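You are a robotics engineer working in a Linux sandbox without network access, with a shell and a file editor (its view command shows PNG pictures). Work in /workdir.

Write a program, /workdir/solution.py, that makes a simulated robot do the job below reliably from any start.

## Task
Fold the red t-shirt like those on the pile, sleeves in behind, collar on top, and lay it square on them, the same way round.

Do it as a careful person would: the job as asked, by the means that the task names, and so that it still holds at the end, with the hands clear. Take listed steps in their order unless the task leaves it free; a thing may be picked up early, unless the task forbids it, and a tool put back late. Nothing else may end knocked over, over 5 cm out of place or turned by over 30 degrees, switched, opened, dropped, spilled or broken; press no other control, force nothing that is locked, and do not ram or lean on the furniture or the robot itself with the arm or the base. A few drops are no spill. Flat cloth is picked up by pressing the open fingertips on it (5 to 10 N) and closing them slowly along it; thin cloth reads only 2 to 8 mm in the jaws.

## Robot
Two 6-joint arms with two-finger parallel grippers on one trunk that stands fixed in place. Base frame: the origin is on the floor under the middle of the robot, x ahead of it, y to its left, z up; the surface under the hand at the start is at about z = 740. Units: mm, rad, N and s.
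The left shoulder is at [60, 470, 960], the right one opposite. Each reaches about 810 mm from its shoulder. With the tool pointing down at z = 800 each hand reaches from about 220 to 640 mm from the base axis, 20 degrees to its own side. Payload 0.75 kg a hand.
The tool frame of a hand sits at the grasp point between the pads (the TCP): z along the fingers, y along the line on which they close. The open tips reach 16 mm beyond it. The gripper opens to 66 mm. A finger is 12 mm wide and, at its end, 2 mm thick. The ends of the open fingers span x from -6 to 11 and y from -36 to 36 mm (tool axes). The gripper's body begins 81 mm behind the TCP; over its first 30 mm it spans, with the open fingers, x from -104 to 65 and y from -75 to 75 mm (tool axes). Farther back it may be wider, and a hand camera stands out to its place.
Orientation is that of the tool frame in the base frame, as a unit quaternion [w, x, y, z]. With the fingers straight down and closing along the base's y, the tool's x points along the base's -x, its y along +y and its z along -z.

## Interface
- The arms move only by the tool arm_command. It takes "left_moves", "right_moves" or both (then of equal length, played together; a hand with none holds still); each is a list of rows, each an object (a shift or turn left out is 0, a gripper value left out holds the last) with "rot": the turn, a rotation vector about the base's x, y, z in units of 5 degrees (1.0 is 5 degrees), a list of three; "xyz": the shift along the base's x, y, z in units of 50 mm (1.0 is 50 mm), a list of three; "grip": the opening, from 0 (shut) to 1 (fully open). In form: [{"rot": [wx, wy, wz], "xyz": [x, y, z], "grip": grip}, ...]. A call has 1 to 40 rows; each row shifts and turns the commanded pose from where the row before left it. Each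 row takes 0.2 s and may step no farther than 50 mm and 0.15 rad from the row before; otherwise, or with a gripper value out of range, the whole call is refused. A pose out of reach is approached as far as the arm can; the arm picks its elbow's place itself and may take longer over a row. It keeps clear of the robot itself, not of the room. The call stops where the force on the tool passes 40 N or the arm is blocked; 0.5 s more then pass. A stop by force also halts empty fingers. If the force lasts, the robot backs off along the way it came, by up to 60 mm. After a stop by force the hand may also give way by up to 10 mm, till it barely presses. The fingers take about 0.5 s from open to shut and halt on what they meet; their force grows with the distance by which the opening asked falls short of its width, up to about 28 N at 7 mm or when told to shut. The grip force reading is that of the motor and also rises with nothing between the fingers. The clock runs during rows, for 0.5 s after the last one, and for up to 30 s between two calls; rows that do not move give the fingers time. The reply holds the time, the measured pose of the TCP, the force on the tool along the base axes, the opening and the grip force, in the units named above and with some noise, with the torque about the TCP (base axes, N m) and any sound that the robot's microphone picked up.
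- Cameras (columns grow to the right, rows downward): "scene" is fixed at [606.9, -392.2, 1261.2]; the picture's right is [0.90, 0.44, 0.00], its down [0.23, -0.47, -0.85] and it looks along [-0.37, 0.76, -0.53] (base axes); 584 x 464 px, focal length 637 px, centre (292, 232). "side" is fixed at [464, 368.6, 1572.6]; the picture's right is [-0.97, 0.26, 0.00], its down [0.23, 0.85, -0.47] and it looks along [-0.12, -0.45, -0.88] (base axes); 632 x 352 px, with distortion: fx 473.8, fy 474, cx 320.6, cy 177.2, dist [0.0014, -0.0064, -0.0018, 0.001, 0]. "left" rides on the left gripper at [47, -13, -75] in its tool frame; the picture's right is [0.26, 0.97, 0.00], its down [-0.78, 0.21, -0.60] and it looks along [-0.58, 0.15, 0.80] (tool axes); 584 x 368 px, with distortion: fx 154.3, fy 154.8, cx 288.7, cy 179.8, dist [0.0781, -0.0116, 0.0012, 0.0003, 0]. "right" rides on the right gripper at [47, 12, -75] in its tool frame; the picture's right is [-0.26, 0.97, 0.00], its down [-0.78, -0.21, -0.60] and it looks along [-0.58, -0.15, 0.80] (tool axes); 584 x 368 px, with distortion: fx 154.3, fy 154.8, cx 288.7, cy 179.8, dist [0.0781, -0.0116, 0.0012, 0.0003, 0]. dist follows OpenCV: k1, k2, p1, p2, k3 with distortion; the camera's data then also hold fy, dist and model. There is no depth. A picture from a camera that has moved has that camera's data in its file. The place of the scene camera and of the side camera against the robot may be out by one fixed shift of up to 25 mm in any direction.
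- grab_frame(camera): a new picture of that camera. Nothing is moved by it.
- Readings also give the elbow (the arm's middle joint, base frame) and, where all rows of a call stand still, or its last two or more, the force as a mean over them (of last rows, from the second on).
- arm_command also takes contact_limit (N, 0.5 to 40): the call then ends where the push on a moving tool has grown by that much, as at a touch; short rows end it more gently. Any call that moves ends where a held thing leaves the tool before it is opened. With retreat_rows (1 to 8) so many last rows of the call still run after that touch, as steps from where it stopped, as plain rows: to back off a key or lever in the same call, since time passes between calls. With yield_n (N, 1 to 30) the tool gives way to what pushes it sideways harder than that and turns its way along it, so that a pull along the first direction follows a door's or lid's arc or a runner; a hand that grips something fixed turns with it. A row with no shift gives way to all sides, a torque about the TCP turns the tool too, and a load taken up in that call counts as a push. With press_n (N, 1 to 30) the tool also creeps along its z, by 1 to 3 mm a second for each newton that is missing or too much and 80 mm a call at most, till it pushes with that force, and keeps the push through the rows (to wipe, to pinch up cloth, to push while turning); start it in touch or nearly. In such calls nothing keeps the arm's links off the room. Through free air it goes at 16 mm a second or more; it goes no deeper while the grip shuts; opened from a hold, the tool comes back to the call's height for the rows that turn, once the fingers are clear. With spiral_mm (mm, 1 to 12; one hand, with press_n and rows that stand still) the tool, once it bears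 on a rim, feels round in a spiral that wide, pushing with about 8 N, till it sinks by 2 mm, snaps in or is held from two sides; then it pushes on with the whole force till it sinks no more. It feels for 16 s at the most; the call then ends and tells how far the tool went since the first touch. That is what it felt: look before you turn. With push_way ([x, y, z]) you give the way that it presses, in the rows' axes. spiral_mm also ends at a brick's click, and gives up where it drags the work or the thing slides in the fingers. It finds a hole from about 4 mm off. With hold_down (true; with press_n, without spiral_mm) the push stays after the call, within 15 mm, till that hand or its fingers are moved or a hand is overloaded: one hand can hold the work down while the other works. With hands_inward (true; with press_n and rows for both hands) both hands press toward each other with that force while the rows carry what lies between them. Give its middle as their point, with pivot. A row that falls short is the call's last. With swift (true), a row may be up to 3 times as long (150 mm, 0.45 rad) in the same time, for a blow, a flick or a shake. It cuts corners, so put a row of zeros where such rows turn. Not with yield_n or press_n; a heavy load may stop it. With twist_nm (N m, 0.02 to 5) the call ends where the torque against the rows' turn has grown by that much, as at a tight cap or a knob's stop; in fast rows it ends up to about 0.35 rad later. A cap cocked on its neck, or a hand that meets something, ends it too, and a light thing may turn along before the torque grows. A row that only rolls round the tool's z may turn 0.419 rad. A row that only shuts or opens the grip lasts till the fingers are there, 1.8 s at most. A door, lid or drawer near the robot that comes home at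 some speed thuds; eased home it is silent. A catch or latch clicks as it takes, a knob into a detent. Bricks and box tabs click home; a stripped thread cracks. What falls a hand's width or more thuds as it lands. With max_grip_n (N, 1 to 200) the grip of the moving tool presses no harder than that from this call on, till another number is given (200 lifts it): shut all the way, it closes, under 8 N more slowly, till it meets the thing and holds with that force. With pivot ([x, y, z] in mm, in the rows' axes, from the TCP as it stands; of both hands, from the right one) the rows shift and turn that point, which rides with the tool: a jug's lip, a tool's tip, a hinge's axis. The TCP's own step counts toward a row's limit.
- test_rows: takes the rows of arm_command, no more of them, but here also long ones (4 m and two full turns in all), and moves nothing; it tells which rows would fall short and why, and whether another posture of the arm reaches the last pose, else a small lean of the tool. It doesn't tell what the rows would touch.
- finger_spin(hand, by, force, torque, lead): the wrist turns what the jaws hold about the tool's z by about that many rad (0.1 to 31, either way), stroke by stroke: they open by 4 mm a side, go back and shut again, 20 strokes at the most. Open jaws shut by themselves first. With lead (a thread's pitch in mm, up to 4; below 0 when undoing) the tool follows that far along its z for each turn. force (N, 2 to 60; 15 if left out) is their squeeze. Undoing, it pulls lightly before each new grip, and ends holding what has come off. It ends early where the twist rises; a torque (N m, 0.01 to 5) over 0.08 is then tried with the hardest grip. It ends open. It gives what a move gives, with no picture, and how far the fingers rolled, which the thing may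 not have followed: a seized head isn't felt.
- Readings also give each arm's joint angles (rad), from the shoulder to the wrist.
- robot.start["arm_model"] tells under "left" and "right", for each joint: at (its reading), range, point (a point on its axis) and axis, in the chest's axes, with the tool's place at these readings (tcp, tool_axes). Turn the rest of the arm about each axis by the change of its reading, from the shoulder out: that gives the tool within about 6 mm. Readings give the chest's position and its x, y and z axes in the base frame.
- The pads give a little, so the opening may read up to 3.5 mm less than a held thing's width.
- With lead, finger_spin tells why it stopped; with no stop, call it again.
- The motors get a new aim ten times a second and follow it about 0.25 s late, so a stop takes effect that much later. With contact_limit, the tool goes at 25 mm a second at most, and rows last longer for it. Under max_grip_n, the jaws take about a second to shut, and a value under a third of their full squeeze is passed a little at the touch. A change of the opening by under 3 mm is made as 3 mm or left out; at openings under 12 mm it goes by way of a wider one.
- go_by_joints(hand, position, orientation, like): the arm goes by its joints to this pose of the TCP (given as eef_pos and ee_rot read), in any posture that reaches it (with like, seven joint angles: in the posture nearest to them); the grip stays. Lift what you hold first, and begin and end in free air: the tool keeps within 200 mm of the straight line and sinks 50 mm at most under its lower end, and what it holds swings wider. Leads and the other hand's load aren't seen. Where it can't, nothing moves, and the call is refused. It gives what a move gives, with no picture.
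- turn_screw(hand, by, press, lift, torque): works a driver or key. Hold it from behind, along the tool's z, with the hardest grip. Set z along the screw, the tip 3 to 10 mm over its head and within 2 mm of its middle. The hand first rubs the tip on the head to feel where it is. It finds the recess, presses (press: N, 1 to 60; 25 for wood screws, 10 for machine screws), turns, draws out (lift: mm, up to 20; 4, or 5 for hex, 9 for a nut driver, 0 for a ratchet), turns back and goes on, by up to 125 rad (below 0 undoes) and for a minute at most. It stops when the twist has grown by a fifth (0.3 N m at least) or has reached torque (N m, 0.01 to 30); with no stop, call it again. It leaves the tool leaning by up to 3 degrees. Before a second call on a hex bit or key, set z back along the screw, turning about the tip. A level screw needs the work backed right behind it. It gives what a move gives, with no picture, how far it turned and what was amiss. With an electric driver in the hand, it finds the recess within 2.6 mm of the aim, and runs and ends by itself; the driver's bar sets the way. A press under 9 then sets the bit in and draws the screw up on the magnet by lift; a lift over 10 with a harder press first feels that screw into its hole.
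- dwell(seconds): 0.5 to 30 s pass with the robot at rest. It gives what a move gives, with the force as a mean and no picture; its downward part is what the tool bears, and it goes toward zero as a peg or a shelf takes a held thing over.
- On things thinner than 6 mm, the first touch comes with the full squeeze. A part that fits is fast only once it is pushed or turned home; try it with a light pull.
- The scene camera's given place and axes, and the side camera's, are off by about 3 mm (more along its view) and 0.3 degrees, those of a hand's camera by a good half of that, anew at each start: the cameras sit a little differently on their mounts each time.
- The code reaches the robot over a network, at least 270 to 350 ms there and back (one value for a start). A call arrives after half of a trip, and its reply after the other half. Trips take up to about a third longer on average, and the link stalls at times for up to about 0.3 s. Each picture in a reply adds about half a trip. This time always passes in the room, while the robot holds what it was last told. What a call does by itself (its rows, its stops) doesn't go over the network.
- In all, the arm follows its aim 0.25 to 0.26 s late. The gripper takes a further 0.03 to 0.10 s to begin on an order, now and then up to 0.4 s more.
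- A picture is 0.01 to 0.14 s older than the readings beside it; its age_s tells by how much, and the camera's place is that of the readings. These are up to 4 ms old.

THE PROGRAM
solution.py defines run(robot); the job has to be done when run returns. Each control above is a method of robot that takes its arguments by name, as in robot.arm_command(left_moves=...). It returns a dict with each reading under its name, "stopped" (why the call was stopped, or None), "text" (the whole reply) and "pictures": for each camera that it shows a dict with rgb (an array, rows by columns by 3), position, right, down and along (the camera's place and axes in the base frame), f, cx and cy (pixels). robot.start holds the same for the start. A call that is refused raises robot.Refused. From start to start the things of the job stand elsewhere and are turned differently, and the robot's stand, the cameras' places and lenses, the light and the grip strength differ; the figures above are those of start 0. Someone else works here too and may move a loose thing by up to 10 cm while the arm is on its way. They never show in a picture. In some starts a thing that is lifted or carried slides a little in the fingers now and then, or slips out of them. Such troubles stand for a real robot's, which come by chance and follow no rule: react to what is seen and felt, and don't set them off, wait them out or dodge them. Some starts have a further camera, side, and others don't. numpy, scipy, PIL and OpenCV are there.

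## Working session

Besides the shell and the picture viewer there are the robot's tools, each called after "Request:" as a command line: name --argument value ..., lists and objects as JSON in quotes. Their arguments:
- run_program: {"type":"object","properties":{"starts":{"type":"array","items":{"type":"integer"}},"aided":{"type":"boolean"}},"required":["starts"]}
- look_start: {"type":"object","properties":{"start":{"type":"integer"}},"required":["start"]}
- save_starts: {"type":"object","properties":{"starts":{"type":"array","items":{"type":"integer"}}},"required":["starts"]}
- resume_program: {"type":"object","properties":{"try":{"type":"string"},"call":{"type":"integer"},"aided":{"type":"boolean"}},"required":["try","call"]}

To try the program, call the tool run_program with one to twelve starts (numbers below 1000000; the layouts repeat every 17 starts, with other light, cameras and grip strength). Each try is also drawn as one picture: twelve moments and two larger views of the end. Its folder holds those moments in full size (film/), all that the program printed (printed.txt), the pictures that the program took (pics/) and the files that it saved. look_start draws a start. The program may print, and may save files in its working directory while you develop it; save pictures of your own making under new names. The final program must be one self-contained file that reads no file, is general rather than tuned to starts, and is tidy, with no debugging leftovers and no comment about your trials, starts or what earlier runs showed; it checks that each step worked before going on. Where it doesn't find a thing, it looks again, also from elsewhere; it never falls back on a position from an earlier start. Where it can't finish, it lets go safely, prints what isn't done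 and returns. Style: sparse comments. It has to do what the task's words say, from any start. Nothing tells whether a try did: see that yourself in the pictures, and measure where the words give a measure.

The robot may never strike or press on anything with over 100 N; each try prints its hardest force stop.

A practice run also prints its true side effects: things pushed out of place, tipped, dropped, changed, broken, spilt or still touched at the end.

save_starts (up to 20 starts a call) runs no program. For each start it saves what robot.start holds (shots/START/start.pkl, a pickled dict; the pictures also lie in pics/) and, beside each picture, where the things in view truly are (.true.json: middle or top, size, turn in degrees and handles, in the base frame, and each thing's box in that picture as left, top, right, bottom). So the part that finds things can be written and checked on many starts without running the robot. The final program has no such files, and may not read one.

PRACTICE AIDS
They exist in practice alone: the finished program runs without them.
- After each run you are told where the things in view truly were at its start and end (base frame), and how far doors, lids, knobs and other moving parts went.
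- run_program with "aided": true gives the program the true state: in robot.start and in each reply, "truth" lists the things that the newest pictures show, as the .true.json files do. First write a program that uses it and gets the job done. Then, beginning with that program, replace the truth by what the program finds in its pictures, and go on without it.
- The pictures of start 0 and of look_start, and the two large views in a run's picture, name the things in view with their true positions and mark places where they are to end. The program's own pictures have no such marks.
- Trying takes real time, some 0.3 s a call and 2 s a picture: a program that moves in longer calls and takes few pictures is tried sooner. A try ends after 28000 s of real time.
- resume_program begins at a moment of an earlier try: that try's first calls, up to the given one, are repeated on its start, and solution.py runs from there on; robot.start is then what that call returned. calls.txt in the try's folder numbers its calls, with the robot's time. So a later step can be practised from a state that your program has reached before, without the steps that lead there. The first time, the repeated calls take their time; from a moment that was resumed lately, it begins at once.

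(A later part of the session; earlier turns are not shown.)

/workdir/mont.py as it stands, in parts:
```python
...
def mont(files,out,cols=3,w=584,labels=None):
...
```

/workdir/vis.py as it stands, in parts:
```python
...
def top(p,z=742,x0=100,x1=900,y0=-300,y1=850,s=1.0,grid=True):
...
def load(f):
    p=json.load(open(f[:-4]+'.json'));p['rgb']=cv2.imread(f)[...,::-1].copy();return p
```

```bash
cd /workdir && sed -n 480,930p final.py
```

```text
            except self.robot.Refused as why:
                self.reply = {**self.robot.dwell(seconds=.5), 'stopped': str(why)}
            failed = self.reply.get('stopped') or any(np.hypot(*(self.read(h) - self.aim[h])[:2]) > 50 for h in paths)
            if failed or 'press_n' in options:
                self.settle(paths)
            if failed:
                return False
        return True

    def move(self, stops, speed=240., opening=None, wait=0, rest=0, late=0., **options):
        """stops: list of {hand: pose}; the hands pass them together, easing in and out.

        `wait` and `rest` are still rows before and after; the grip acts from the share `late` of the way on.
        """
        lines = {h: np.array([self.aim[h]] + [in_reach(h, s[h]) for s in stops]) for h in stops[0]}
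        legs = np.max([np.maximum(np.linalg.norm(d[:, :3], axis=1) / speed, np.linalg.norm(d[:, 3:], axis=1) / 40)
                       for d in (np.diff(line, axis=0) for line in lines.values())], 0)
        clock = np.r_[0, np.cumsum(legs + 1e-4)]
        count = int(np.ceil(clock[-1] / .2)) + 2
        pace = np.minimum(np.minimum(np.arange(count), np.arange(count)[::-1]) + .5, 2)
        times = np.r_[np.zeros(wait), np.cumsum(pace) / pace.sum(), np.ones(rest)] * clock[-1]
        return self.play({h: [(np.array([np.interp(t, clock, c) for c in line.T]),
                               opening if t >= late * clock[-1] else None) for t in times]
                          for h, line in lines.items()}, **options)

    def rise(self, hands, dz, speed=240., **options):
        self.move([{h: raised(self.aim[h], dz) for h in hands}], speed, **options)

    def travel(self, goal, opening, rest=0):
        """Through free air, clear of the pile."""
        for _ in range(2):
            high = [{h: at_least(poses[h], TABLE + 115) for h in goal} for poses in (self.aim, goal)]
            if self.move([*high, goal], opening=opening, rest=rest, late=.6):
                return
        raise Unfinished('an arm is blocked on its way')

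    def hover(self, goal, opening):
        self.travel(goal, opening)
        self.settle(goal)

    def gather(self, hands, force):
        """Presses the open fingertips on the cloth and shuts them slowly along it."""
        for _ in range(3):
            widest = max(self.width(h) for h in hands)
            steps = [None, None, *np.linspace(widest, 0, int(widest / 7) + 2)[1:]] if widest > 16 else []
            rows = {h: [(raised(self.aim[h], -.2 * k), w) for k, w in enumerate([*steps, 0, 0, 0], 1)] for h in hands}
            if self.play(rows, press_n=force, push_way=DOWN) and all(self.width(h) < 16 for h in hands):
                return
        self.play({h: [(self.aim[h], 0)] * 3 for h in hands})

    def carry(self, stops, speed, retreat=False):
        """Moves cloth in both hands; with `retreat` they go back if it slips out of one. True if it is still held."""
        line = [dict(self.aim), *stops]
        passed = 0
        for _ in range(3):
            if self.move(line[passed + 1:], speed, opening=0.):
                passed = len(stops)
            else:
                points = np.array([stop['left'][:3] for stop in line[passed:]])
                gaps = np.linalg.norm(points - self.aim['left'][:3], axis=1)
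                passed += np.argmin(gaps[:-1] + gaps[1:] - np.linalg.norm(np.diff(points, axis=0), axis=1))
            held = all(self.width(h) > 1.2 for h in HANDS)
            if retreat and not held:
                self.move(line[passed::-1], 150)
                break
            if passed == len(stops):
                break
        return held

    def let_go(self, hands, opening=26.):
        self.play({h: [(raised(self.aim[h], dz), opening) for dz in (.5, 1, 1)] for h in hands})
        self.rise(hands, 70)

    def withdraw(self):
        """Sets down what is still held and takes the hands clear."""
        holding = [h for h in HANDS if 1.2 < self.width(h) < 14]
        if holding:
            self.move([{h: raised(self.aim[h], TABLE + 30 - self.aim[h][2]) for h in holding}], 100, contact_limit=15)
            self.let_go(holding, 40.)
        self.move([{h: at_least(self.aim[h], TABLE + 200) for h in HANDS}])


# Pushing the pile

# By the way of a push in the pile's axes: how far the pushed edge is from the middle, and its slant; the share of
# a turn that the pile follows, and how far its middle swings aside for each degree to the right and to the left.
FOOT = {0: 120, 90: 112, 180: 134, -90: 107}
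TAPER = {0: 0, 90: -3, 180: 0, -90: 3}
FOLLOW = {0: .5, 90: .8, 180: .5, -90: 1.}
SWING = {0: (1., 1.), 90: (.45, 1.15), 180: (1., 1.), -90: (1.6, 1.6)}
# How far the fingers lean to get under the shirts above, before and after the new one is on.
LEAN = ({0: 0, 90: 0, 180: 0, -90: 8}, {0: 7, 90: 18, 180: 7, -90: 18})


def pushed(pile, side, turn, length):
    """The pile's place after a straight push."""
    line = np.r_[pile[:2], pile[2] + turn + side + TAPER[side]]
    return np.r_[to_base((length, SWING[side][int(turn > 0)] * turn), line), pile[2] + FOLLOW[side] * turn]


def first_push(pile, side, goal):
    """The turn and length of the first of the equal pushes that take the pile to the goal."""
    def miss(plan):
        end = pile
        for turn in plan[:-1]:
            end = pushed(end, side, turn, plan[-1])
        return np.r_[end[:2] - goal[:2], wrap(end[2] - goal[2]), .25 * plan[:-1]]

    distance = np.linalg.norm(goal[:2] - pile[:2])
    plans = []
    for count in int(distance / 115) + np.array([1, 2]):
        most = np.full(count, min(21, distance / count / 3))
        plan = least_squares(miss, np.r_[0 * most, 50], bounds=(np.r_[-most, 0], np.r_[most, 150]))
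        plans.append((plan.cost + 40 * count, *plan.x[[0, -1]]))
    return min(plans)[1:]


# The job

PRESS = TABLE + 12
LOOKS = ({'left': pose((430, 420), 1130, -90, (0, -25)), 'right': pose((400, -250), 1130, 90, (0, 25))},
         {'left': pose((330, 300), 1130, -20, (-12, -12)), 'right': pose((330, -170), 1130, 20, (-8, 10))},
         {'left': pose((480, 330), 1080, -60, (5, -10)), 'right': pose((430, -200), 1080, 60, (10, 15))})
# Where the shirt has to lie for each fold so that both hands reach it, and by how much it may be off.
STATIONS = (((445, 75, 89), (35, 25, 9)), ((400, 75, 89), (75, 55, 20)), ((446, -66, 0), (35, 18, 8)))
# Where both hands reach over the pile.
BENCH = np.array([362., 182., 2.])
# The side; the fold line's distance from the centre line at hem and shoulder; how far the hands swing in and out.
SIDE_FOLDS = ((1, 97, 84, 150, 45), (-1, 96, 103, 135, 20))
# The last fold: its distance from the hem, and the hands' way over the pile (along, aside, height, lean).
CUT = 243
LAY = ((156, -1, 263, 25), (118, -1, 221, 25), (34, -1, 187, 22), (-44, -1, 120, 16), (-95, -1, 31, 8))


class Job:
    def __init__(self, robot):
        self.robot = robot
        self.arms = Arms(robot)
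        self.eyes = Eyes()
        self.scene = self.shirt = self.pile = self.home = None
        self.folds = 0
        self.twist = 0.

    def view(self, camera):
        picture = self.robot.grab_frame(camera=camera)['pictures'][camera]
        return View(camera, picture, self.arms.wrist(camera) if camera in HANDS else None)

    def shoot(self, poses):
        self.arms.travel(poses, opening=0., rest=4)
        views = [self.view(camera) for camera in [*poses, 'scene']]
        self.scene = views[-1]
        if self.shirt is not None:
            self.eyes.register(views)
        return views

    def disturbed(self):
        """True if cloth and bare table have changed places since the last look."""
        then, now = self.scene, self.view('scene')
        cloth = cv2.erode(then.cloth, disc(9))
        bare = cv2.erode(then.bare & cv2.erode(1 - then.cloth, disc(9)), disc(5))
        return (cloth & now.bare).sum() + (bare & now.cloth).sum() > max(.04 * cloth.sum(), 500)

    def pile_looks(self):
        """Views from over the pile or, till it is found, from over the table's left end."""
        x, y = (450, 550) if self.pile is None else self.pile[:2]
        right = {'right': LOOKS[0]['right']} if y < 300 else {}
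        return [{'left': pose((x + dx, y + dy), z, yaw), **right} for dx, dy, z, yaw in
                ((-30, 15, 1165, -90), (0, -20, 1120, 0), (10, -110 if y > 300 else 40, 1080, 40))]

    def survey(self):
        """Finds the table, the flat shirt and the pile."""
        views = self.shoot({**LOOKS[0], **self.pile_looks()[0]})
        for poses in LOOKS:
            views += self.shoot(poses)[:2]
            if self.eyes.calibrate(views):
                shirt, (seen, match, _) = self.eyes.find_shirt(views, np.r_[[0.] * 4, [100.] * 6], 0, 180, np.inf)
                if seen > .8 and match > .9:
                    self.shirt = shirt
                    self.arms.error = {h: self.eyes.mounts[h][:3] for h in HANDS}
                    return self.locate_pile(views)
        raise Unfinished('no shirt is seen lying flat')

    def locate_pile(self, views=()):
        """Finds the pile, in the given views if they suffice. Returns the views that it used."""
        views = list(views)
        shirt = shirt_outline(self.shirt, self.folds) if self.folds < 3 else None
        for look in range(0 if views else 1, 4):
            if look:
                views += self.shoot(self.pile_looks()[look - 1])
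            pile, (seen, match, _) = self.eyes.find_pile(views, self.pile, shirt)
            if match > .85:
                self.pile = pile
                if seen > .93 or look == 3:
                    return views
        raise Unfinished('the pile is not seen')

    def locate_shirt(self, expected=None, folded=0):
        """Finds the shirt as it should be after the last step or, failing that, as it was before."""
        guesses = [(self.shirt, self.folds)]
        if expected is not None:
            guesses.insert(0, (expected, self.folds + folded))
        views = []
        for poses in LOOKS:
            views += self.shoot(poses)
            turn, radius = (30, 160) if poses is LOOKS[0] else (60, 400)
            found = []
            for guess, folds in guesses:
                shirt, (seen, match, spill) = self.eyes.find_shirt(views, guess, folds, turn, radius, self.pile)
                if seen > .9 and match > .93 and spill < 25:
                    self.shirt, self.folds = shirt, folds
                    return
                found.append((match * min(seen / .7, 1) - spill / 600, shirt, folds))
        score, self.shirt, self.folds = max(found, key=lambda f: f[0])
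        if score < .75:
            raise Unfinished('the shirt has rumpled')

    def press_points(self, goal):
        """A spot on the cloth for each hand that stays in its reach all the way to the goal."""
        strip = self.folds == 2
        inset, reach = (45, 688) if strip else (35, 635)
        grid = np.mgrid[-220:221:10, -160:161:10].reshape(2, -1).T.astype(float)
        depth = -outside(to_base(grid, self.shirt), shirt_outline(self.shirt, self.folds))
        grid = grid[depth > min(inset, depth.max() - 8)]
        halfway = (self.shirt[:3] + goal) / 2
        points = {}
        for hand in HANDS:
            far = np.max([np.linalg.norm(to_base(grid, p) - SHOULDER[hand][:2], axis=1)
                          for p in (self.shirt, halfway, goal)], 0)
            wish = SIDE[hand] * 224 * way(88 - halfway[2])
            if strip:
                # The trailing one of the flaps underneath has to be pinned, or it rolls out.
                wish = SIDE[hand] * np.array([130. if abs(halfway[2]) > 20 else -130., 0])
                motion = to_base(wish, goal) - to_base(wish, self.shirt)
                wish[1] = -np.clip(motion @ way(halfway[2] + 90), -35, 35)
            points[hand] = grid[np.argmin(np.linalg.norm(grid - wish, axis=1) + 3 * np.maximum(far - reach, 0))]
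        return points

    def slide(self, station):
        """Presses the fingertips on the shirt and carries it over the table."""
        arms, start, strip = self.arms, self.shirt[:3], self.folds == 2
        turn = np.clip(1.05 * wrap(station[2] - start[2]), -105, 105)
        goal = np.r_[station[:2], start[2] + turn]
        points = self.press_points(goal)
        yaws = {'left': 0, 'right': 0 if abs(start[2]) > 40 else 45} if strip else {'left': -90, 'right': 50}

        def hands(t, z):
            place = start + t * (goal - start) + np.sin(np.pi * t) * np.array([0 if strip else 12, 8, 0])
            return arms.level({h: pose(to_base(points[h], place), z, yaws[h] + (t - .5) * turn) for h in HANDS})

        arms.hover(hands(0, TABLE + 90), 33. if strip else 53.)
        if self.disturbed():
            return self.locate_shirt()
        if arms.move([hands(0, PRESS)], 200):
            press = dict(press_n=7, push_way=DOWN, wait=3) if strip else {}
            arms.move([hands(t, PRESS) for t in np.linspace(0, 1, 9)[1:]], 130, **press)
        arms.rise(HANDS, 90, 200)
        self.locate_shirt(np.r_[goal, self.shirt[3:]])

    def pinch(self, spots, opening, least):
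        """Pinches the cloth up at the first of the spots, and at the next where a hand holds less than `least`.

        False if the cloth was moved before the hands got there.
        """
        arms, hands = self.arms, HANDS
        for attempt, spot in enumerate(spots):
            arms.hover({h: raised(spot[h], 75) for h in hands}, opening)
            if not attempt and self.disturbed():
                return False
            arms.move([arms.level({h: spot[h] for h in hands})], 200)
            arms.gather(hands, 6 + attempt)
            arms.rise(hands, 52, 150, rest=1)
            hands = [h for h in hands if not (least if attempt < 2 else 1.5) < arms.width(h) < 16]
            if not hands:
                return True
            opening = min(opening + 10, OPEN)
            arms.rise(hands, -17, 100)
            arms.let_go(hands)
        raise Unfinished('the fingers get no hold of the cloth')

    def fold_side(self):
        """Lifts the shirt along the fold line till side and sleeve hang, and lays it down over them."""
        side, hem, top, back, over = SIDE_FOLDS[self.folds]
        ends = to_base([(shoulder_seam(top) - 25 - MIDDLE, side * top), (22 - MIDDLE, side * hem)], self.shirt)
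        along = heading(ends[0] - ends[1])
        out = side * way(along + 90)

        def hands(outward, z, taut=4):
            return {h: pose(p + outward * out + SIDE[h] * taut * way(along), z, along - 90 - 90 * SIDE[h])
                    for h, p in zip(HANDS, ends)}

        if not self.pinch([hands(0, PRESS, apart) for apart in (0, -3, -6, -10)], 46., 1.5):
            return self.locate_shirt()
        lift = [hands(-.08 * back, TABLE + 85), hands(-.4 * back, TABLE + 163), hands(-back, TABLE + 206)]
        lay = [hands(-.6 * back, TABLE + 120), hands(.3 * over - .25 * back, TABLE + 64), hands(over, TABLE + 44)]
        if self.arms.carry(lift, 200, retreat=True):
            self.arms.carry(lay, 160)
        self.arms.let_go(HANDS)
        expected = self.shirt.copy()
        expected[:2] += (over + 10) * out
        expected[4 + 3 * self.folds:7 + 3 * self.folds] = np.linspace(hem, top, 3)
        self.locate_shirt(expected, 1)

    def approach_pile(self, above):
        """False if the pile was moved before the hand got there."""
        self.arms.hover(above, OPEN)
        if self.disturbed():
            return False
        if self.home is None:
            self.home = self.pile[:3]
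        return True

    def draw_out(self):
        """Draws the pile away from what stands behind it, by the open fingertips on its top."""
        arms, pile = self.arms, self.pile
        point, shift = to_base((0, -55), pile), np.array([0, min(445 - pile[1], -30)])

        def hand(p, z):
            return arms.level({'left': pose(p, PILE_TOP + z, pile[2] - 90)})

        if self.approach_pile(hand(point, 70)):
            arms.move([hand(point, 8)], 100)
            arms.move([hand(point + shift, 8)], 60, wait=12, rest=2, press_n=22, push_way=DOWN)
            arms.rise(['left'], 80)
            self.pile = pile + np.r_[shift, 0, 0, 0]
        self.locate_pile()

    def shove(self, side, turn, length):
        """One straight push by two fingertips at the pile's foot, which swings to lie along them."""
        arms, pile = self.arms, self.pile
        end = pushed(pile, side, turn, length)
        course = pile[2] + turn + side + TAPER[side]
        yaw = course - side - side % 180 - self.twist
        lean = LEAN[self.folds == 3][side] * way(course)

        def hand(back, z):
            tips = to_base((length - FOOT[side] - back, -.5 * turn), np.r_[pile[:2], course])
            return arms.level({'left': by_fingertips(pose(tips, TABLE + z, yaw, lean))})

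        start = length + 26 + 1.1 * abs(turn)
        if not self.approach_pile(hand(start, 105)):
            return self.locate_pile()
        down = arms.move([hand(start, 10)], 150)
        if down:
            arms.settle(['left'])
            arms.move([hand(start - 10, 10), hand(0, 13)], 90, rest=2)
            self.pile = np.r_[end, pile[3:]]
        arms.move([{'left': arms.aim['left'] + np.r_[-20 * down * way(course), z, 0, 0, 0]} for z in (3, 110)], 150)
        self.locate_pile()
        if down and length > 50 and abs(turn) < 10:
            self.twist = np.clip(self.twist + .4 * wrap(self.pile[2] - end[2]), -6, 6)

    def steer(self, goal, side, least=12.):
        """Pushes the pile on one side till it has come abreast of the goal."""
        for _ in range(8):
            if (goal[:2] - self.pile[:2]) @ way((goal[2] + self.pile[2]) / 2 + side) < least:
                break
            self.shove(side, *first_push(self.pile, side, goal))
            least = min(least, 16)

    def fetch_pile(self):
        """Brings the pile beside the strip."""
        self.locate_pile()
        if self.pile[1] > 475:
            self.draw_out()
            # If the top shirt has slid on the lower one, it is pushed back over it.
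            if self.pile[4] > FOLDED[1] + 15:
                self.shove(90, 0, 5)
            if self.pile[1] > 475:
                return
        self.steer(np.r_[BENCH[0] + 10, self.pile[1] - 15, BENCH[2]], 180, least=45)
        self.steer(BENCH, -90)
        self.steer(BENCH, 180, least=22)
        self.locate_shirt()

    def fold_onto_pile(self):
        """Lifts the strip by its middle and lays it down on the pile, the hem half first."""
        arms, strip, pile = self.arms, self.shirt, self.pile
        stations, centres = np.linspace(strip[3], 440, 3), (strip[4:7] - strip[7:10]) / 2
        middle = to_base((CUT - MIDDLE, np.interp(CUT, stations, centres)), strip)
        along = strip[2] + heading((stations[2] - stations[0], centres[2] - centres[0]))

        # The hands lean apart so that their bodies clear each other.
        def hands(p, z, turn, lean, apart=50):
            yaws = {'left': turn + 90, 'right': max(turn, 2) - 90}
            poses = {h: pose(p + SIDE[h] * apart * way(turn + 90), z - 15, yaws[h],
                             lean * way(turn) - SIDE[h] * 19 * way(turn + 90)) for h in HANDS}
            return {h: by_fingertips(in_reach(h, q)) for h, q in poses.items()}

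        # The pinch has to take the flaps underneath too.
        if not self.pinch([hands(middle, PRESS, along, 0, apart) for apart in (50, 59, 65, 50)], 60., 4.4):
            self.locate_pile()
            return self.locate_shirt()
        top, *lay = [hands(to_base((u, v), pile), PILE_TOP + z, pile[2], lean) for u, v, z, lean in LAY]
        lift = [hands(middle + (14, 0), TABLE + 120, along, 8), hands(middle + (40, 5), TABLE + 270, along / 2, 18),
                hands(middle + (51, 50), PILE_TOP + LAY[0][2], pile[2], 22), top]
        if not arms.carry(lift, 220, retreat=True):
            arms.let_go(HANDS)
            return self.locate_shirt()
        arms.settle(HANDS)
        self.robot.dwell(seconds=1.)
        arms.carry(lay, 240)
        arms.let_go(HANDS)
        self.folds = 3

    def fold_and_stack(self):
        self.survey()
        for _ in range(16):
            station, slack = np.array(STATIONS[self.folds], float)
            off = self.shirt[:3] - station
            if self.home is None and (np.abs(np.r_[off[:2], wrap(off[2])]) > slack).any():
                self.slide(station)
            elif self.folds < 2:
                self.fold_side()
            elif self.pile[1] > BENCH[1] + 25:
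                self.fetch_pile()
            else:
                self.fold_onto_pile()
            if self.folds == 3:
                return self.check_stack()
        raise Unfinished('the shirt is not folded')

    def check_stack(self):
        before = self.pile
        views = self.locate_pile()
        if self.home is not None:
            # The new shirt shifts the middle of the pile's outline a little.
            self.home = np.r_[to_base(np.clip(to_own(self.pile[:2], before), -12, 12), self.home), self.home[2]]
        if (self.pile[3:] - before[3:]).max() > 25 or self.eyes.stray(views, self.pile) > 20:
            raise Unfinished('the shirt does not lie square on the pile')

    def return_pile(self):
        """Pushes the pile back to where it stood."""
        home = self.home
        if home is None:
            return
        self.locate_pile()
        self.steer(np.r_[to_base((min(455 - home[0], 0), 0), home), home[2]], 90)
        # The hand fits behind the pile's near end, and reaches its far end, only within these bounds.
        if self.pile[0] > 420:
            self.steer(home, 0, least=20)
        if self.pile[0] < 520:
            self.steer(home, 180, least=26)
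        if np.linalg.norm(self.pile[:2] - home[:2]) > 40 or abs(wrap(self.pile[2] - home[2])) > 24:
            raise Unfinished('the pile is not back in its place')


def run(robot):
    job = Job(robot)
    for step in (job.fold_and_stack, job.return_pile):
        try:
            step()
```

```bash
cd /workdir && sed -i 's/self.eyes.stray(views, self.pile) > 20:/self.eyes.stray(views, self.pile) > 40:/; s/^LAY = .*/LAY = ((156, -3, 263, 25), (118, -3, 221, 25), (34, -3, 187, 22), (-44, -3, 120, 16), (-95, -3, 31, 8))/' final.py && cp final.py solution.py && python3 -c "import solution" && grep -n "^LAY\|stray(views" solution.py && tail -12 solution.py && cat vis.py mont.py && ls runs | tail -3 && ls runs/029* | head -20; python3 -c "print([(n,n%17) for n in range(137,175)])"
```

```text
611:LAY = ((156, -3, 263, 25), (118, -3, 221, 25), (34, -3, 187, 22), (-44, -3, 120, 16), (-95, -3, 31, 8))
907:        if (self.pile[3:] - before[3:]).max() > 25 or self.eyes.stray(views, self.pile) > 40:
        if np.linalg.norm(self.pile[:2] - home[:2]) > 40 or abs(wrap(self.pile[2] - home[2])) > 24:
            raise Unfinished('the pile is not back in its place')


def run(robot):
    job = Job(robot)
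    for step in (job.fold_and_stack, job.return_pile):
        try:
            step()
        except Unfinished as why:
            job.arms.withdraw()
            print('Not done:', why)
import cv2,numpy as np,json,pickle
def proj(p,P):
    P=np.asarray(P,float); d=P-np.asarray(p['position'])
    x=d@np.asarray(p['right']);y=d@np.asarray(p['down']);z=d@np.asarray(p['along'])
    ok=z>1; z=np.where(ok,z,1); x=x/z;y=y/z
    if 'dist' in p:
        k1,k2,p1,p2,k3=p['dist']; r2=x*x+y*y; ok&=r2<5.5
        s=1+k1*r2+k2*r2**2+k3*r2**3
        x,y=x*s+2*p1*x*y+p2*(r2+2*x*x),y*s+p1*(r2+2*y*y)+2*p2*x*y
    u=p['f']*x+p['cx'];v=p.get('fy',p['f'])*y+p['cy']
    return np.where(ok,u,-1e4),np.where(ok,v,-1e4)
def top(p,z=742,x0=100,x1=900,y0=-300,y1=850,s=1.0,grid=True):
    xs=np.arange(x1,x0,-s);ys=np.arange(y1,y0,-s)
    X,Y=np.meshgrid(xs,ys,indexing='ij')
    u,v=proj(p,np.stack([X,Y,np.full_like(X,z)],-1))
    im=cv2.remap(np.ascontiguousarray(p['rgb'][...,::-1]),u.astype('f4'),v.astype('f4'),cv2.INTER_CUBIC)
    if grid:
        g=im.copy()
        for x in range(int(np.ceil(x0/100))*100,int(x1),100):
            r=int((x1-x)/s);cv2.line(g,(0,r),(im.shape[1],r),(255,255,0),1);cv2.putText(im,str(x),(2,r-2),0,.4,(255,255,0));cv2.putText(g,str(x),(2,r-2),0,.4,(255,255,0))
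        for y in range(int(np.ceil(y0/100))*100,int(y1),100):
            c=int((y1-y)/s);cv2.line(g,(c,0),(c,im.shape[0]),(255,255,0),1);cv2.putText(im,str(y),(c+2,im.shape[0]-4),0,.4,(255,255,0));cv2.putText(g,str(y),(c+2,im.shape[0]-4),0,.4,(255,255,0))
        im=cv2.addWeighted(im,.7,g,.3,0)
    return im
def load(f):
    p=json.load(open(f[:-4]+'.json'));p['rgb']=cv2.imread(f)[...,::-1].copy();return p
import sys,cv2,numpy as np
def mont(files,out,cols=3,w=584,labels=None):
    ims=[]
    for i,f in enumerate(files):
        im=cv2.imread(f) if isinstance(f,str) else f
        s=w/im.shape[1]; im=cv2.resize(im,None,fx=s,fy=s,interpolation=cv2.INTER_AREA if s<1 else cv2.INTER_CUBIC)
        l=labels[i] if labels else ('/'.join(f.split('/')[-3:]) if isinstance(f,str) else str(i))
        cv2.putText(im,l,(3,12),0,0.42,(0,255,255),1)
        ims.append(im)
    h=max(i.shape[0] for i in ims)
    rows=(len(ims)+cols-1)//cols
    M=np.zeros((rows*h,cols*w,3),np.uint8)
    for k,im in enumerate(ims):
        M[k//cols*h:k//cols*h+im.shape[0],k%cols*w:k%cols*w+im.shape[1]]=im[:,:w]
    cv2.imwrite(out,M)
if __name__=='__main__':
    mont(sys.argv[4:],sys.argv[1],int(sys.argv[2]),int(sys.argv[3]))
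029_start95
029_start96
029_start99
runs/029_start100:
calls.txt
film
film.png
log.txt
m00_f0.png
m01_pile.png
m02_f0.png
m03_f1.png
m04_f2.png
m05_f2.png
m06_pile.png
m07_pile.png
m08_pile.png
m09_pile.png
m10_pile.png
m11_pile.png
m12_f2.png
m13_pile.png
m14_end.png
[(137, 1), (138, 2), (139, 3), (140, 4), (141, 5), (142, 6), (143, 7), (144, 8), (145, 9), (146, 10), (147, 11), (148, 12), (149, 13), (150, 14), (151, 15), (152, 16), (153, 0), (154, 1), (155, 2), (156, 3), (157, 4), (158, 5), (159, 6), (160, 7), (161, 8), (162, 9), (163, 10), (164, 11), (165, 12), (166, 13), (167, 14), (168, 15), (169, 16), (170, 0), (171, 1), (172, 2), (173, 3), (174, 4)]
```

Request:
run_program --starts '[137,138,139,140,141,142,143,144,145,146,147,153]'

```text
start 137: the program ran to its end; ended at 299 s after 151 calls; force stops 0; side effects: none; picture: runs/030_start137/film.png
truly, at the start (base frame, mm): red t-shirt middle [514.0, 132.0, 742.0], its own corners (two of the hem, then the upper outer ends) [[226.0, 266.0, 742.0], [290.0, -93.0, 743.0], [687.0, -117.0, 743.0], [591.0, 424.0, 743.0]], the middle of its top edge [735.0, 170.0, 742.0], 100% lying open; folded red t-shirt middle [402.0, 564.0, 771.0], turned -78.0 degrees; folded red t-shirt middle [413.0, 577.0, 750.0], turned -81.0 degrees
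truly, at the end (base frame, mm): red t-shirt middle [400.0, 565.0, 795.0], its own corners (two of the hem, then the upper outer ends) [[498.0, 619.0, 790.0], [497.0, 569.0, 798.0], [454.0, 621.0, 800.0], [448.0, 593.0, 795.0]], the middle of its top edge [528.0, 571.0, 783.0], 28% lying open; folded red t-shirt middle [420.0, 568.0, 771.0], turned -75.0 degrees; folded red t-shirt middle [431.0, 574.0, 750.0], turned -75.0 degrees

start 138: the program ran to its end; ended at 291 s after 144 calls; force stops 0; side effects: none; picture: runs/030_start138/film.png
truly, at the start (base frame, mm): red t-shirt middle [514.0, 132.0, 742.0], its own corners (two of the hem, then the upper outer ends) [[226.0, 266.0, 742.0], [290.0, -93.0, 743.0], [687.0, -117.0, 743.0], [591.0, 424.0, 743.0]], the middle of its top edge [735.0, 170.0, 742.0], 100% lying open; folded red t-shirt middle [375.0, 581.0, 771.0], turned -83.0 degrees; folded red t-shirt middle [387.0, 590.0, 750.0], turned -86.0 degrees
truly, at the end (base frame, mm): red t-shirt middle [382.0, 586.0, 795.0], its own corners (two of the hem, then the upper outer ends) [[484.0, 636.0, 792.0], [482.0, 562.0, 794.0], [468.0, 595.0, 799.0], [436.0, 600.0, 788.0]], the middle of its top edge [502.0, 599.0, 775.0], 28% lying open; folded red t-shirt middle [380.0, 578.0, 771.0], turned -86.0 degrees; folded red t-shirt middle [392.0, 584.0, 750.0], turned -86.0 degrees

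start 139: the program ran to its end; ended at 284 s after 144 calls; force stops 0; side effects: none; picture: runs/030_start139/film.png
truly, at the start (base frame, mm): red t-shirt middle [514.0, 132.0, 742.0], its own corners (two of the hem, then the upper outer ends) [[226.0, 266.0, 742.0], [290.0, -93.0, 743.0], [687.0, -117.0, 743.0], [591.0, 424.0, 743.0]], the middle of its top edge [735.0, 170.0, 742.0], 100% lying open; folded red t-shirt middle [411.0, 574.0, 771.0], turned -89.0 degrees
truly, at the end (base frame, mm): red t-shirt middle [417.0, 578.0, 796.0], its own corners (two of the hem, then the upper outer ends) [[530.0, 617.0, 787.0], [517.0, 556.0, 790.0], [486.0, 600.0, 798.0], [469.0, 547.0, 799.0]], the middle of its top edge [536.0, 575.0, 781.0], 28% lying open; folded red t-shirt middle [414.0, 573.0, 771.0], turned -95.0 degrees; folded red t-shirt middle [422.0, 572.0, 750.0], turned -94.0 degrees

start 140: the program ran to its end; ended at 278 s after 144 calls; force stops 0; side effects: none; picture: runs/030_start140/film.png
truly, at the start (base frame, mm): red t-shirt middle [514.0, 132.0, 742.0], its own corners (two of the hem, then the upper outer ends) [[226.0, 266.0, 742.0], [290.0, -93.0, 743.0], [687.0, -116.0, 743.0], [591.0, 424.0, 743.0]], the middle of its top edge [734.0, 171.0, 742.0], 100% lying open; folded red t-shirt middle [417.0, 566.0, 771.0], turned -93.0 degrees; folded red t-shirt middle [426.0, 566.0, 750.0], turned -96.0 degrees
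truly, at the end (base frame, mm): red t-shirt middle [409.0, 567.0, 796.0], its own corners (two of the hem, then the upper outer ends) [[514.0, 597.0, 792.0], [486.0, 539.0, 789.0], [486.0, 585.0, 802.0], [464.0, 559.0, 799.0]], the middle of its top edge [535.0, 560.0, 780.0], 29% lying open; folded red t-shirt middle [414.0, 570.0, 771.0], turned -95.0 degrees; folded red t-shirt middle [422.0, 563.0, 750.0], turned -97.0 degrees

start 141: the program ran to its end; ended at 360 s after 176 calls; force stops 0; side effects: none; picture: runs/030_start141/film.png
truly, at the start (base frame, mm): red t-shirt middle [514.0, 132.0, 742.0], its own corners (two of the hem, then the upper outer ends) [[226.0, 266.0, 742.0], [290.0, -93.0, 743.0], [687.0, -116.0, 743.0], [591.0, 424.0, 743.0]], the middle of its top edge [734.0, 171.0, 742.0], 100% lying open; folded red t-shirt middle [502.0, 555.0, 771.0], turned -70.0 degrees; folded red t-shirt middle [511.0, 567.0, 750.0], turned -72.0 degrees
truly, at the end (base frame, mm): red t-shirt middle [480.0, 554.0, 795.0], its own corners (two of the hem, then the upper outer ends) [[568.0, 612.0, 790.0], [603.0, 513.0, 794.0], [550.0, 595.0, 800.0], [533.0, 546.0, 787.0]], the middle of its top edge [601.0, 591.0, 775.0], 29% lying open; folded red t-shirt middle [484.0, 550.0, 771.0], turned -76.0 degrees; folded red t-shirt middle [498.0, 558.0, 750.0], turned -76.0 degrees

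start 142: the program ran to its end; ended at 281 s after 144 calls; force stops 0; side effects: none; picture: runs/030_start142/film.png
truly, at the start (base frame, mm): red t-shirt middle [514.0, 132.0, 742.0], its own corners (two of the hem, then the upper outer ends) [[226.0, 266.0, 742.0], [290.0, -93.0, 743.0], [687.0, -117.0, 743.0], [591.0, 424.0, 743.0]], the middle of its top edge [735.0, 170.0, 742.0], 100% lying open; folded red t-shirt middle [401.0, 537.0, 771.0], turned -71.0 degrees; folded red t-shirt middle [410.0, 549.0, 750.0], turned -74.0 degrees
truly, at the end (base frame, mm): red t-shirt middle [411.0, 549.0, 795.0], its own corners (two of the hem, then the upper outer ends) [[509.0, 603.0, 789.0], [508.0, 553.0, 789.0], [460.0, 595.0, 795.0], [461.0, 556.0, 789.0]], the middle of its top edge [534.0, 572.0, 778.0], 28% lying open; folded red t-shirt middle [415.0, 547.0, 771.0], turned -79.0 degrees; folded red t-shirt middle [425.0, 555.0, 750.0], turned -79.0 degrees

start 143: the program ran to its end; ended at 330 s after 160 calls; force stops 0; side effects: none; picture: runs/030_start143/film.png
truly, at the start (base frame, mm): red t-shirt middle [514.0, 132.0, 742.0], its own corners (two of the hem, then the upper outer ends) [[226.0, 266.0, 742.0], [290.0, -93.0, 743.0], [687.0, -117.0, 743.0], [591.0, 424.0, 743.0]], the middle of its top edge [735.0, 170.0, 742.0], 100% lying open; folded red t-shirt middle [450.0, 574.0, 771.0], turned -92.0 degrees; folded red t-shirt middle [459.0, 576.0, 750.0], turned -94.0 degrees
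truly, at the end (base frame, mm): red t-shirt middle [465.0, 571.0, 796.0], its own corners (two of the hem, then the upper outer ends) [[561.0, 589.0, 793.0], [576.0, 551.0, 791.0], [531.0, 604.0, 811.0], [513.0, 567.0, 794.0]], the middle of its top edge [585.0, 569.0, 779.0], 27% lying open; folded red t-shirt middle [460.0, 568.0, 771.0], turned -93.0 degrees; folded red t-shirt middle [467.0, 568.0, 750.0], turned -93.0 degrees

start 144: the program ran to its end; ended at 290 s after 144 calls; force stops 0; side effects: none; picture: runs/030_start144/film.png
truly, at the start (base frame, mm): red t-shirt middle [514.0, 132.0, 742.0], its own corners (two of the hem, then the upper outer ends) [[226.0, 266.0, 742.0], [290.0, -93.0, 743.0], [687.0, -117.0, 743.0], [591.0, 424.0, 743.0]], the middle of its top edge [735.0, 170.0, 742.0], 100% lying open; folded red t-shirt middle [398.0, 556.0, 771.0], turned -89.0 degrees; folded red t-shirt middle [407.0, 560.0, 750.0], turned -91.0 degrees
truly, at the end (base frame, mm): red t-shirt middle [401.0, 560.0, 794.0], its own corners (two of the hem, then the upper outer ends) [[516.0, 614.0, 788.0], [491.0, 522.0, 788.0], [476.0, 577.0, 789.0], [444.0, 537.0, 795.0]], the middle of its top edge [527.0, 568.0, 779.0], 30% lying open; folded red t-shirt middle [404.0, 551.0, 771.0], turned -91.0 degrees; folded red t-shirt middle [413.0, 551.0, 750.0], turned -92.0 degrees

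start 145: the program ran to its end; ended at 274 s after 144 calls; force stops 0; side effects: none; picture: runs/030_start145/film.png
truly, at the start (base frame, mm): red t-shirt middle [514.0, 132.0, 742.0], its own corners (two of the hem, then the upper outer ends) [[226.0, 266.0, 742.0], [290.0, -93.0, 743.0], [687.0, -117.0, 743.0], [591.0, 424.0, 743.0]], the middle of its top edge [735.0, 170.0, 742.0], 100% lying open; folded red t-shirt middle [388.0, 559.0, 771.0], turned -89.0 degrees; folded red t-shirt middle [397.0, 563.0, 750.0], turned -91.0 degrees
truly, at the end (base frame, mm): red t-shirt middle [382.0, 550.0, 795.0], its own corners (two of the hem, then the upper outer ends) [[478.0, 607.0, 786.0], [480.0, 532.0, 792.0], [451.0, 588.0, 800.0], [441.0, 523.0, 793.0]], the middle of its top edge [509.0, 527.0, 776.0], 29% lying open; folded red t-shirt middle [382.0, 552.0, 771.0], turned -86.0 degrees; folded red t-shirt middle [392.0, 557.0, 750.0], turned -87.0 degrees

start 146: the program ran to its end; ended at 295 s after 145 calls; force stops 0; side effects: none; picture: runs/030_start146/film.png
truly, at the start (base frame, mm): red t-shirt middle [514.0, 132.0, 742.0], its own corners (two of the hem, then the upper outer ends) [[226.0, 266.0, 742.0], [290.0, -93.0, 743.0], [687.0, -116.0, 743.0], [591.0, 424.0, 743.0]], the middle of its top edge [734.0, 171.0, 742.0], 100% lying open; folded red t-shirt middle [410.0, 538.0, 771.0], turned -89.0 degrees; folded red t-shirt middle [418.0, 542.0, 750.0], turned -92.0 degrees
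truly, at the end (base frame, mm): red t-shirt middle [421.0, 537.0, 796.0], its own corners (two of the hem, then the upper outer ends) [[536.0, 593.0, 788.0], [534.0, 515.0, 791.0], [488.0, 558.0, 802.0], [468.0, 532.0, 804.0]], the middle of its top edge [546.0, 540.0, 790.0], 27% lying open; folded red t-shirt middle [425.0, 536.0, 771.0], turned -90.0 degrees; folded red t-shirt middle [434.0, 534.0, 750.0], turned -91.0 degrees

start 147: the program ran to its end; ended at 298 s after 145 calls; force stops 0; side effects: none; picture: runs/030_start147/film.png
truly, at the start (base frame, mm): red t-shirt middle [514.0, 132.0, 742.0], its own corners (two of the hem, then the upper outer ends) [[226.0, 266.0, 742.0], [290.0, -93.0, 743.0], [687.0, -117.0, 743.0], [591.0, 424.0, 743.0]], the middle of its top edge [735.0, 170.0, 742.0], 100% lying open; folded red t-shirt middle [417.0, 552.0, 771.0], turned -80.0 degrees; folded red t-shirt middle [428.0, 565.0, 750.0], turned -83.0 degrees
truly, at the end (base frame, mm): red t-shirt middle [429.0, 562.0, 795.0], its own corners (two of the hem, then the upper outer ends) [[524.0, 622.0, 788.0], [541.0, 552.0, 792.0], [489.0, 597.0, 798.0], [493.0, 563.0, 798.0]], the middle of its top edge [557.0, 563.0, 783.0], 28% lying open; folded red t-shirt middle [432.0, 557.0, 771.0], turned -86.0 degrees; folded red t-shirt middle [444.0, 562.0, 750.0], turned -85.0 degrees

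start 153: the program ran to its end; ended at 329 s after 160 calls; force stops 0; side effects: none; picture: runs/030_start153/film.png
truly, at the start (base frame, mm): red t-shirt middle [514.0, 132.0, 742.0], its own corners (two of the hem, then the upper outer ends) [[226.0, 266.0, 742.0], [290.0, -93.0, 743.0], [687.0, -116.0, 743.0], [591.0, 424.0, 743.0]], the middle of its top edge [734.0, 171.0, 742.0], 100% lying open; folded red t-shirt middle [463.0, 547.0, 771.0], turned -72.0 degrees
truly, at the end (base frame, mm): red t-shirt middle [465.0, 551.0, 796.0], its own corners (two of the hem, then the upper outer ends) [[555.0, 637.0, 805.0], [558.0, 570.0, 802.0], [531.0, 573.0, 804.0], [518.0, 568.0, 792.0]], the middle of its top edge [587.0, 566.0, 783.0], 28% lying open; folded red t-shirt middle [475.0, 539.0, 771.0], turned -81.0 degrees; folded red t-shirt middle [485.0, 546.0, 750.0], turned -82.0 degrees
```

```bash
cd /workdir && for d in runs/030_start*; do echo $d $(cat $d/printed.txt | wc -c) $(ls $d/pics/*_left.png | tail -1); done; cat > lastv.py <<'E'
import sys,glob,cv2,numpy as np
from vis import *
from mont import mont
N=sys.argv[1]
ims=[];labs=[]
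for d in sorted(glob.glob(f'runs/{N}_start*'),key=lambda s:int(s.split('start')[1])):
    f=sorted(glob.glob(d+'/pics/*_left.png'))[-1]
    p=load(f)
    c=np.array(p['position'])
    im=top(p,z=795,x0=220,x1=680,y0=340,y1=780,s=0.9,grid=False)
    ims.append(im);labs.append(d.split('_')[1])
mont(ims,'v/a.png',4,480,labs)
E
python3 lastv.py 030
```

```text
runs/030_start137 0 runs/030_start137/pics/169_left.png
runs/030_start138 0 runs/030_start138/pics/162_left.png
runs/030_start139 0 runs/030_start139/pics/161_left.png
runs/030_start140 0 runs/030_start140/pics/163_left.png
runs/030_start141 0 runs/030_start141/pics/195_left.png
runs/030_start142 0 runs/030_start142/pics/163_left.png
runs/030_start143 0 runs/030_start143/pics/178_left.png
runs/030_start144 0 runs/030_start144/pics/162_left.png
runs/030_start145 0 runs/030_start145/pics/163_left.png
runs/030_start146 0 runs/030_start146/pics/163_left.png
runs/030_start147 0 runs/030_start147/pics/163_left.png
runs/030_start153 0 runs/030_start153/pics/178_left.png
```

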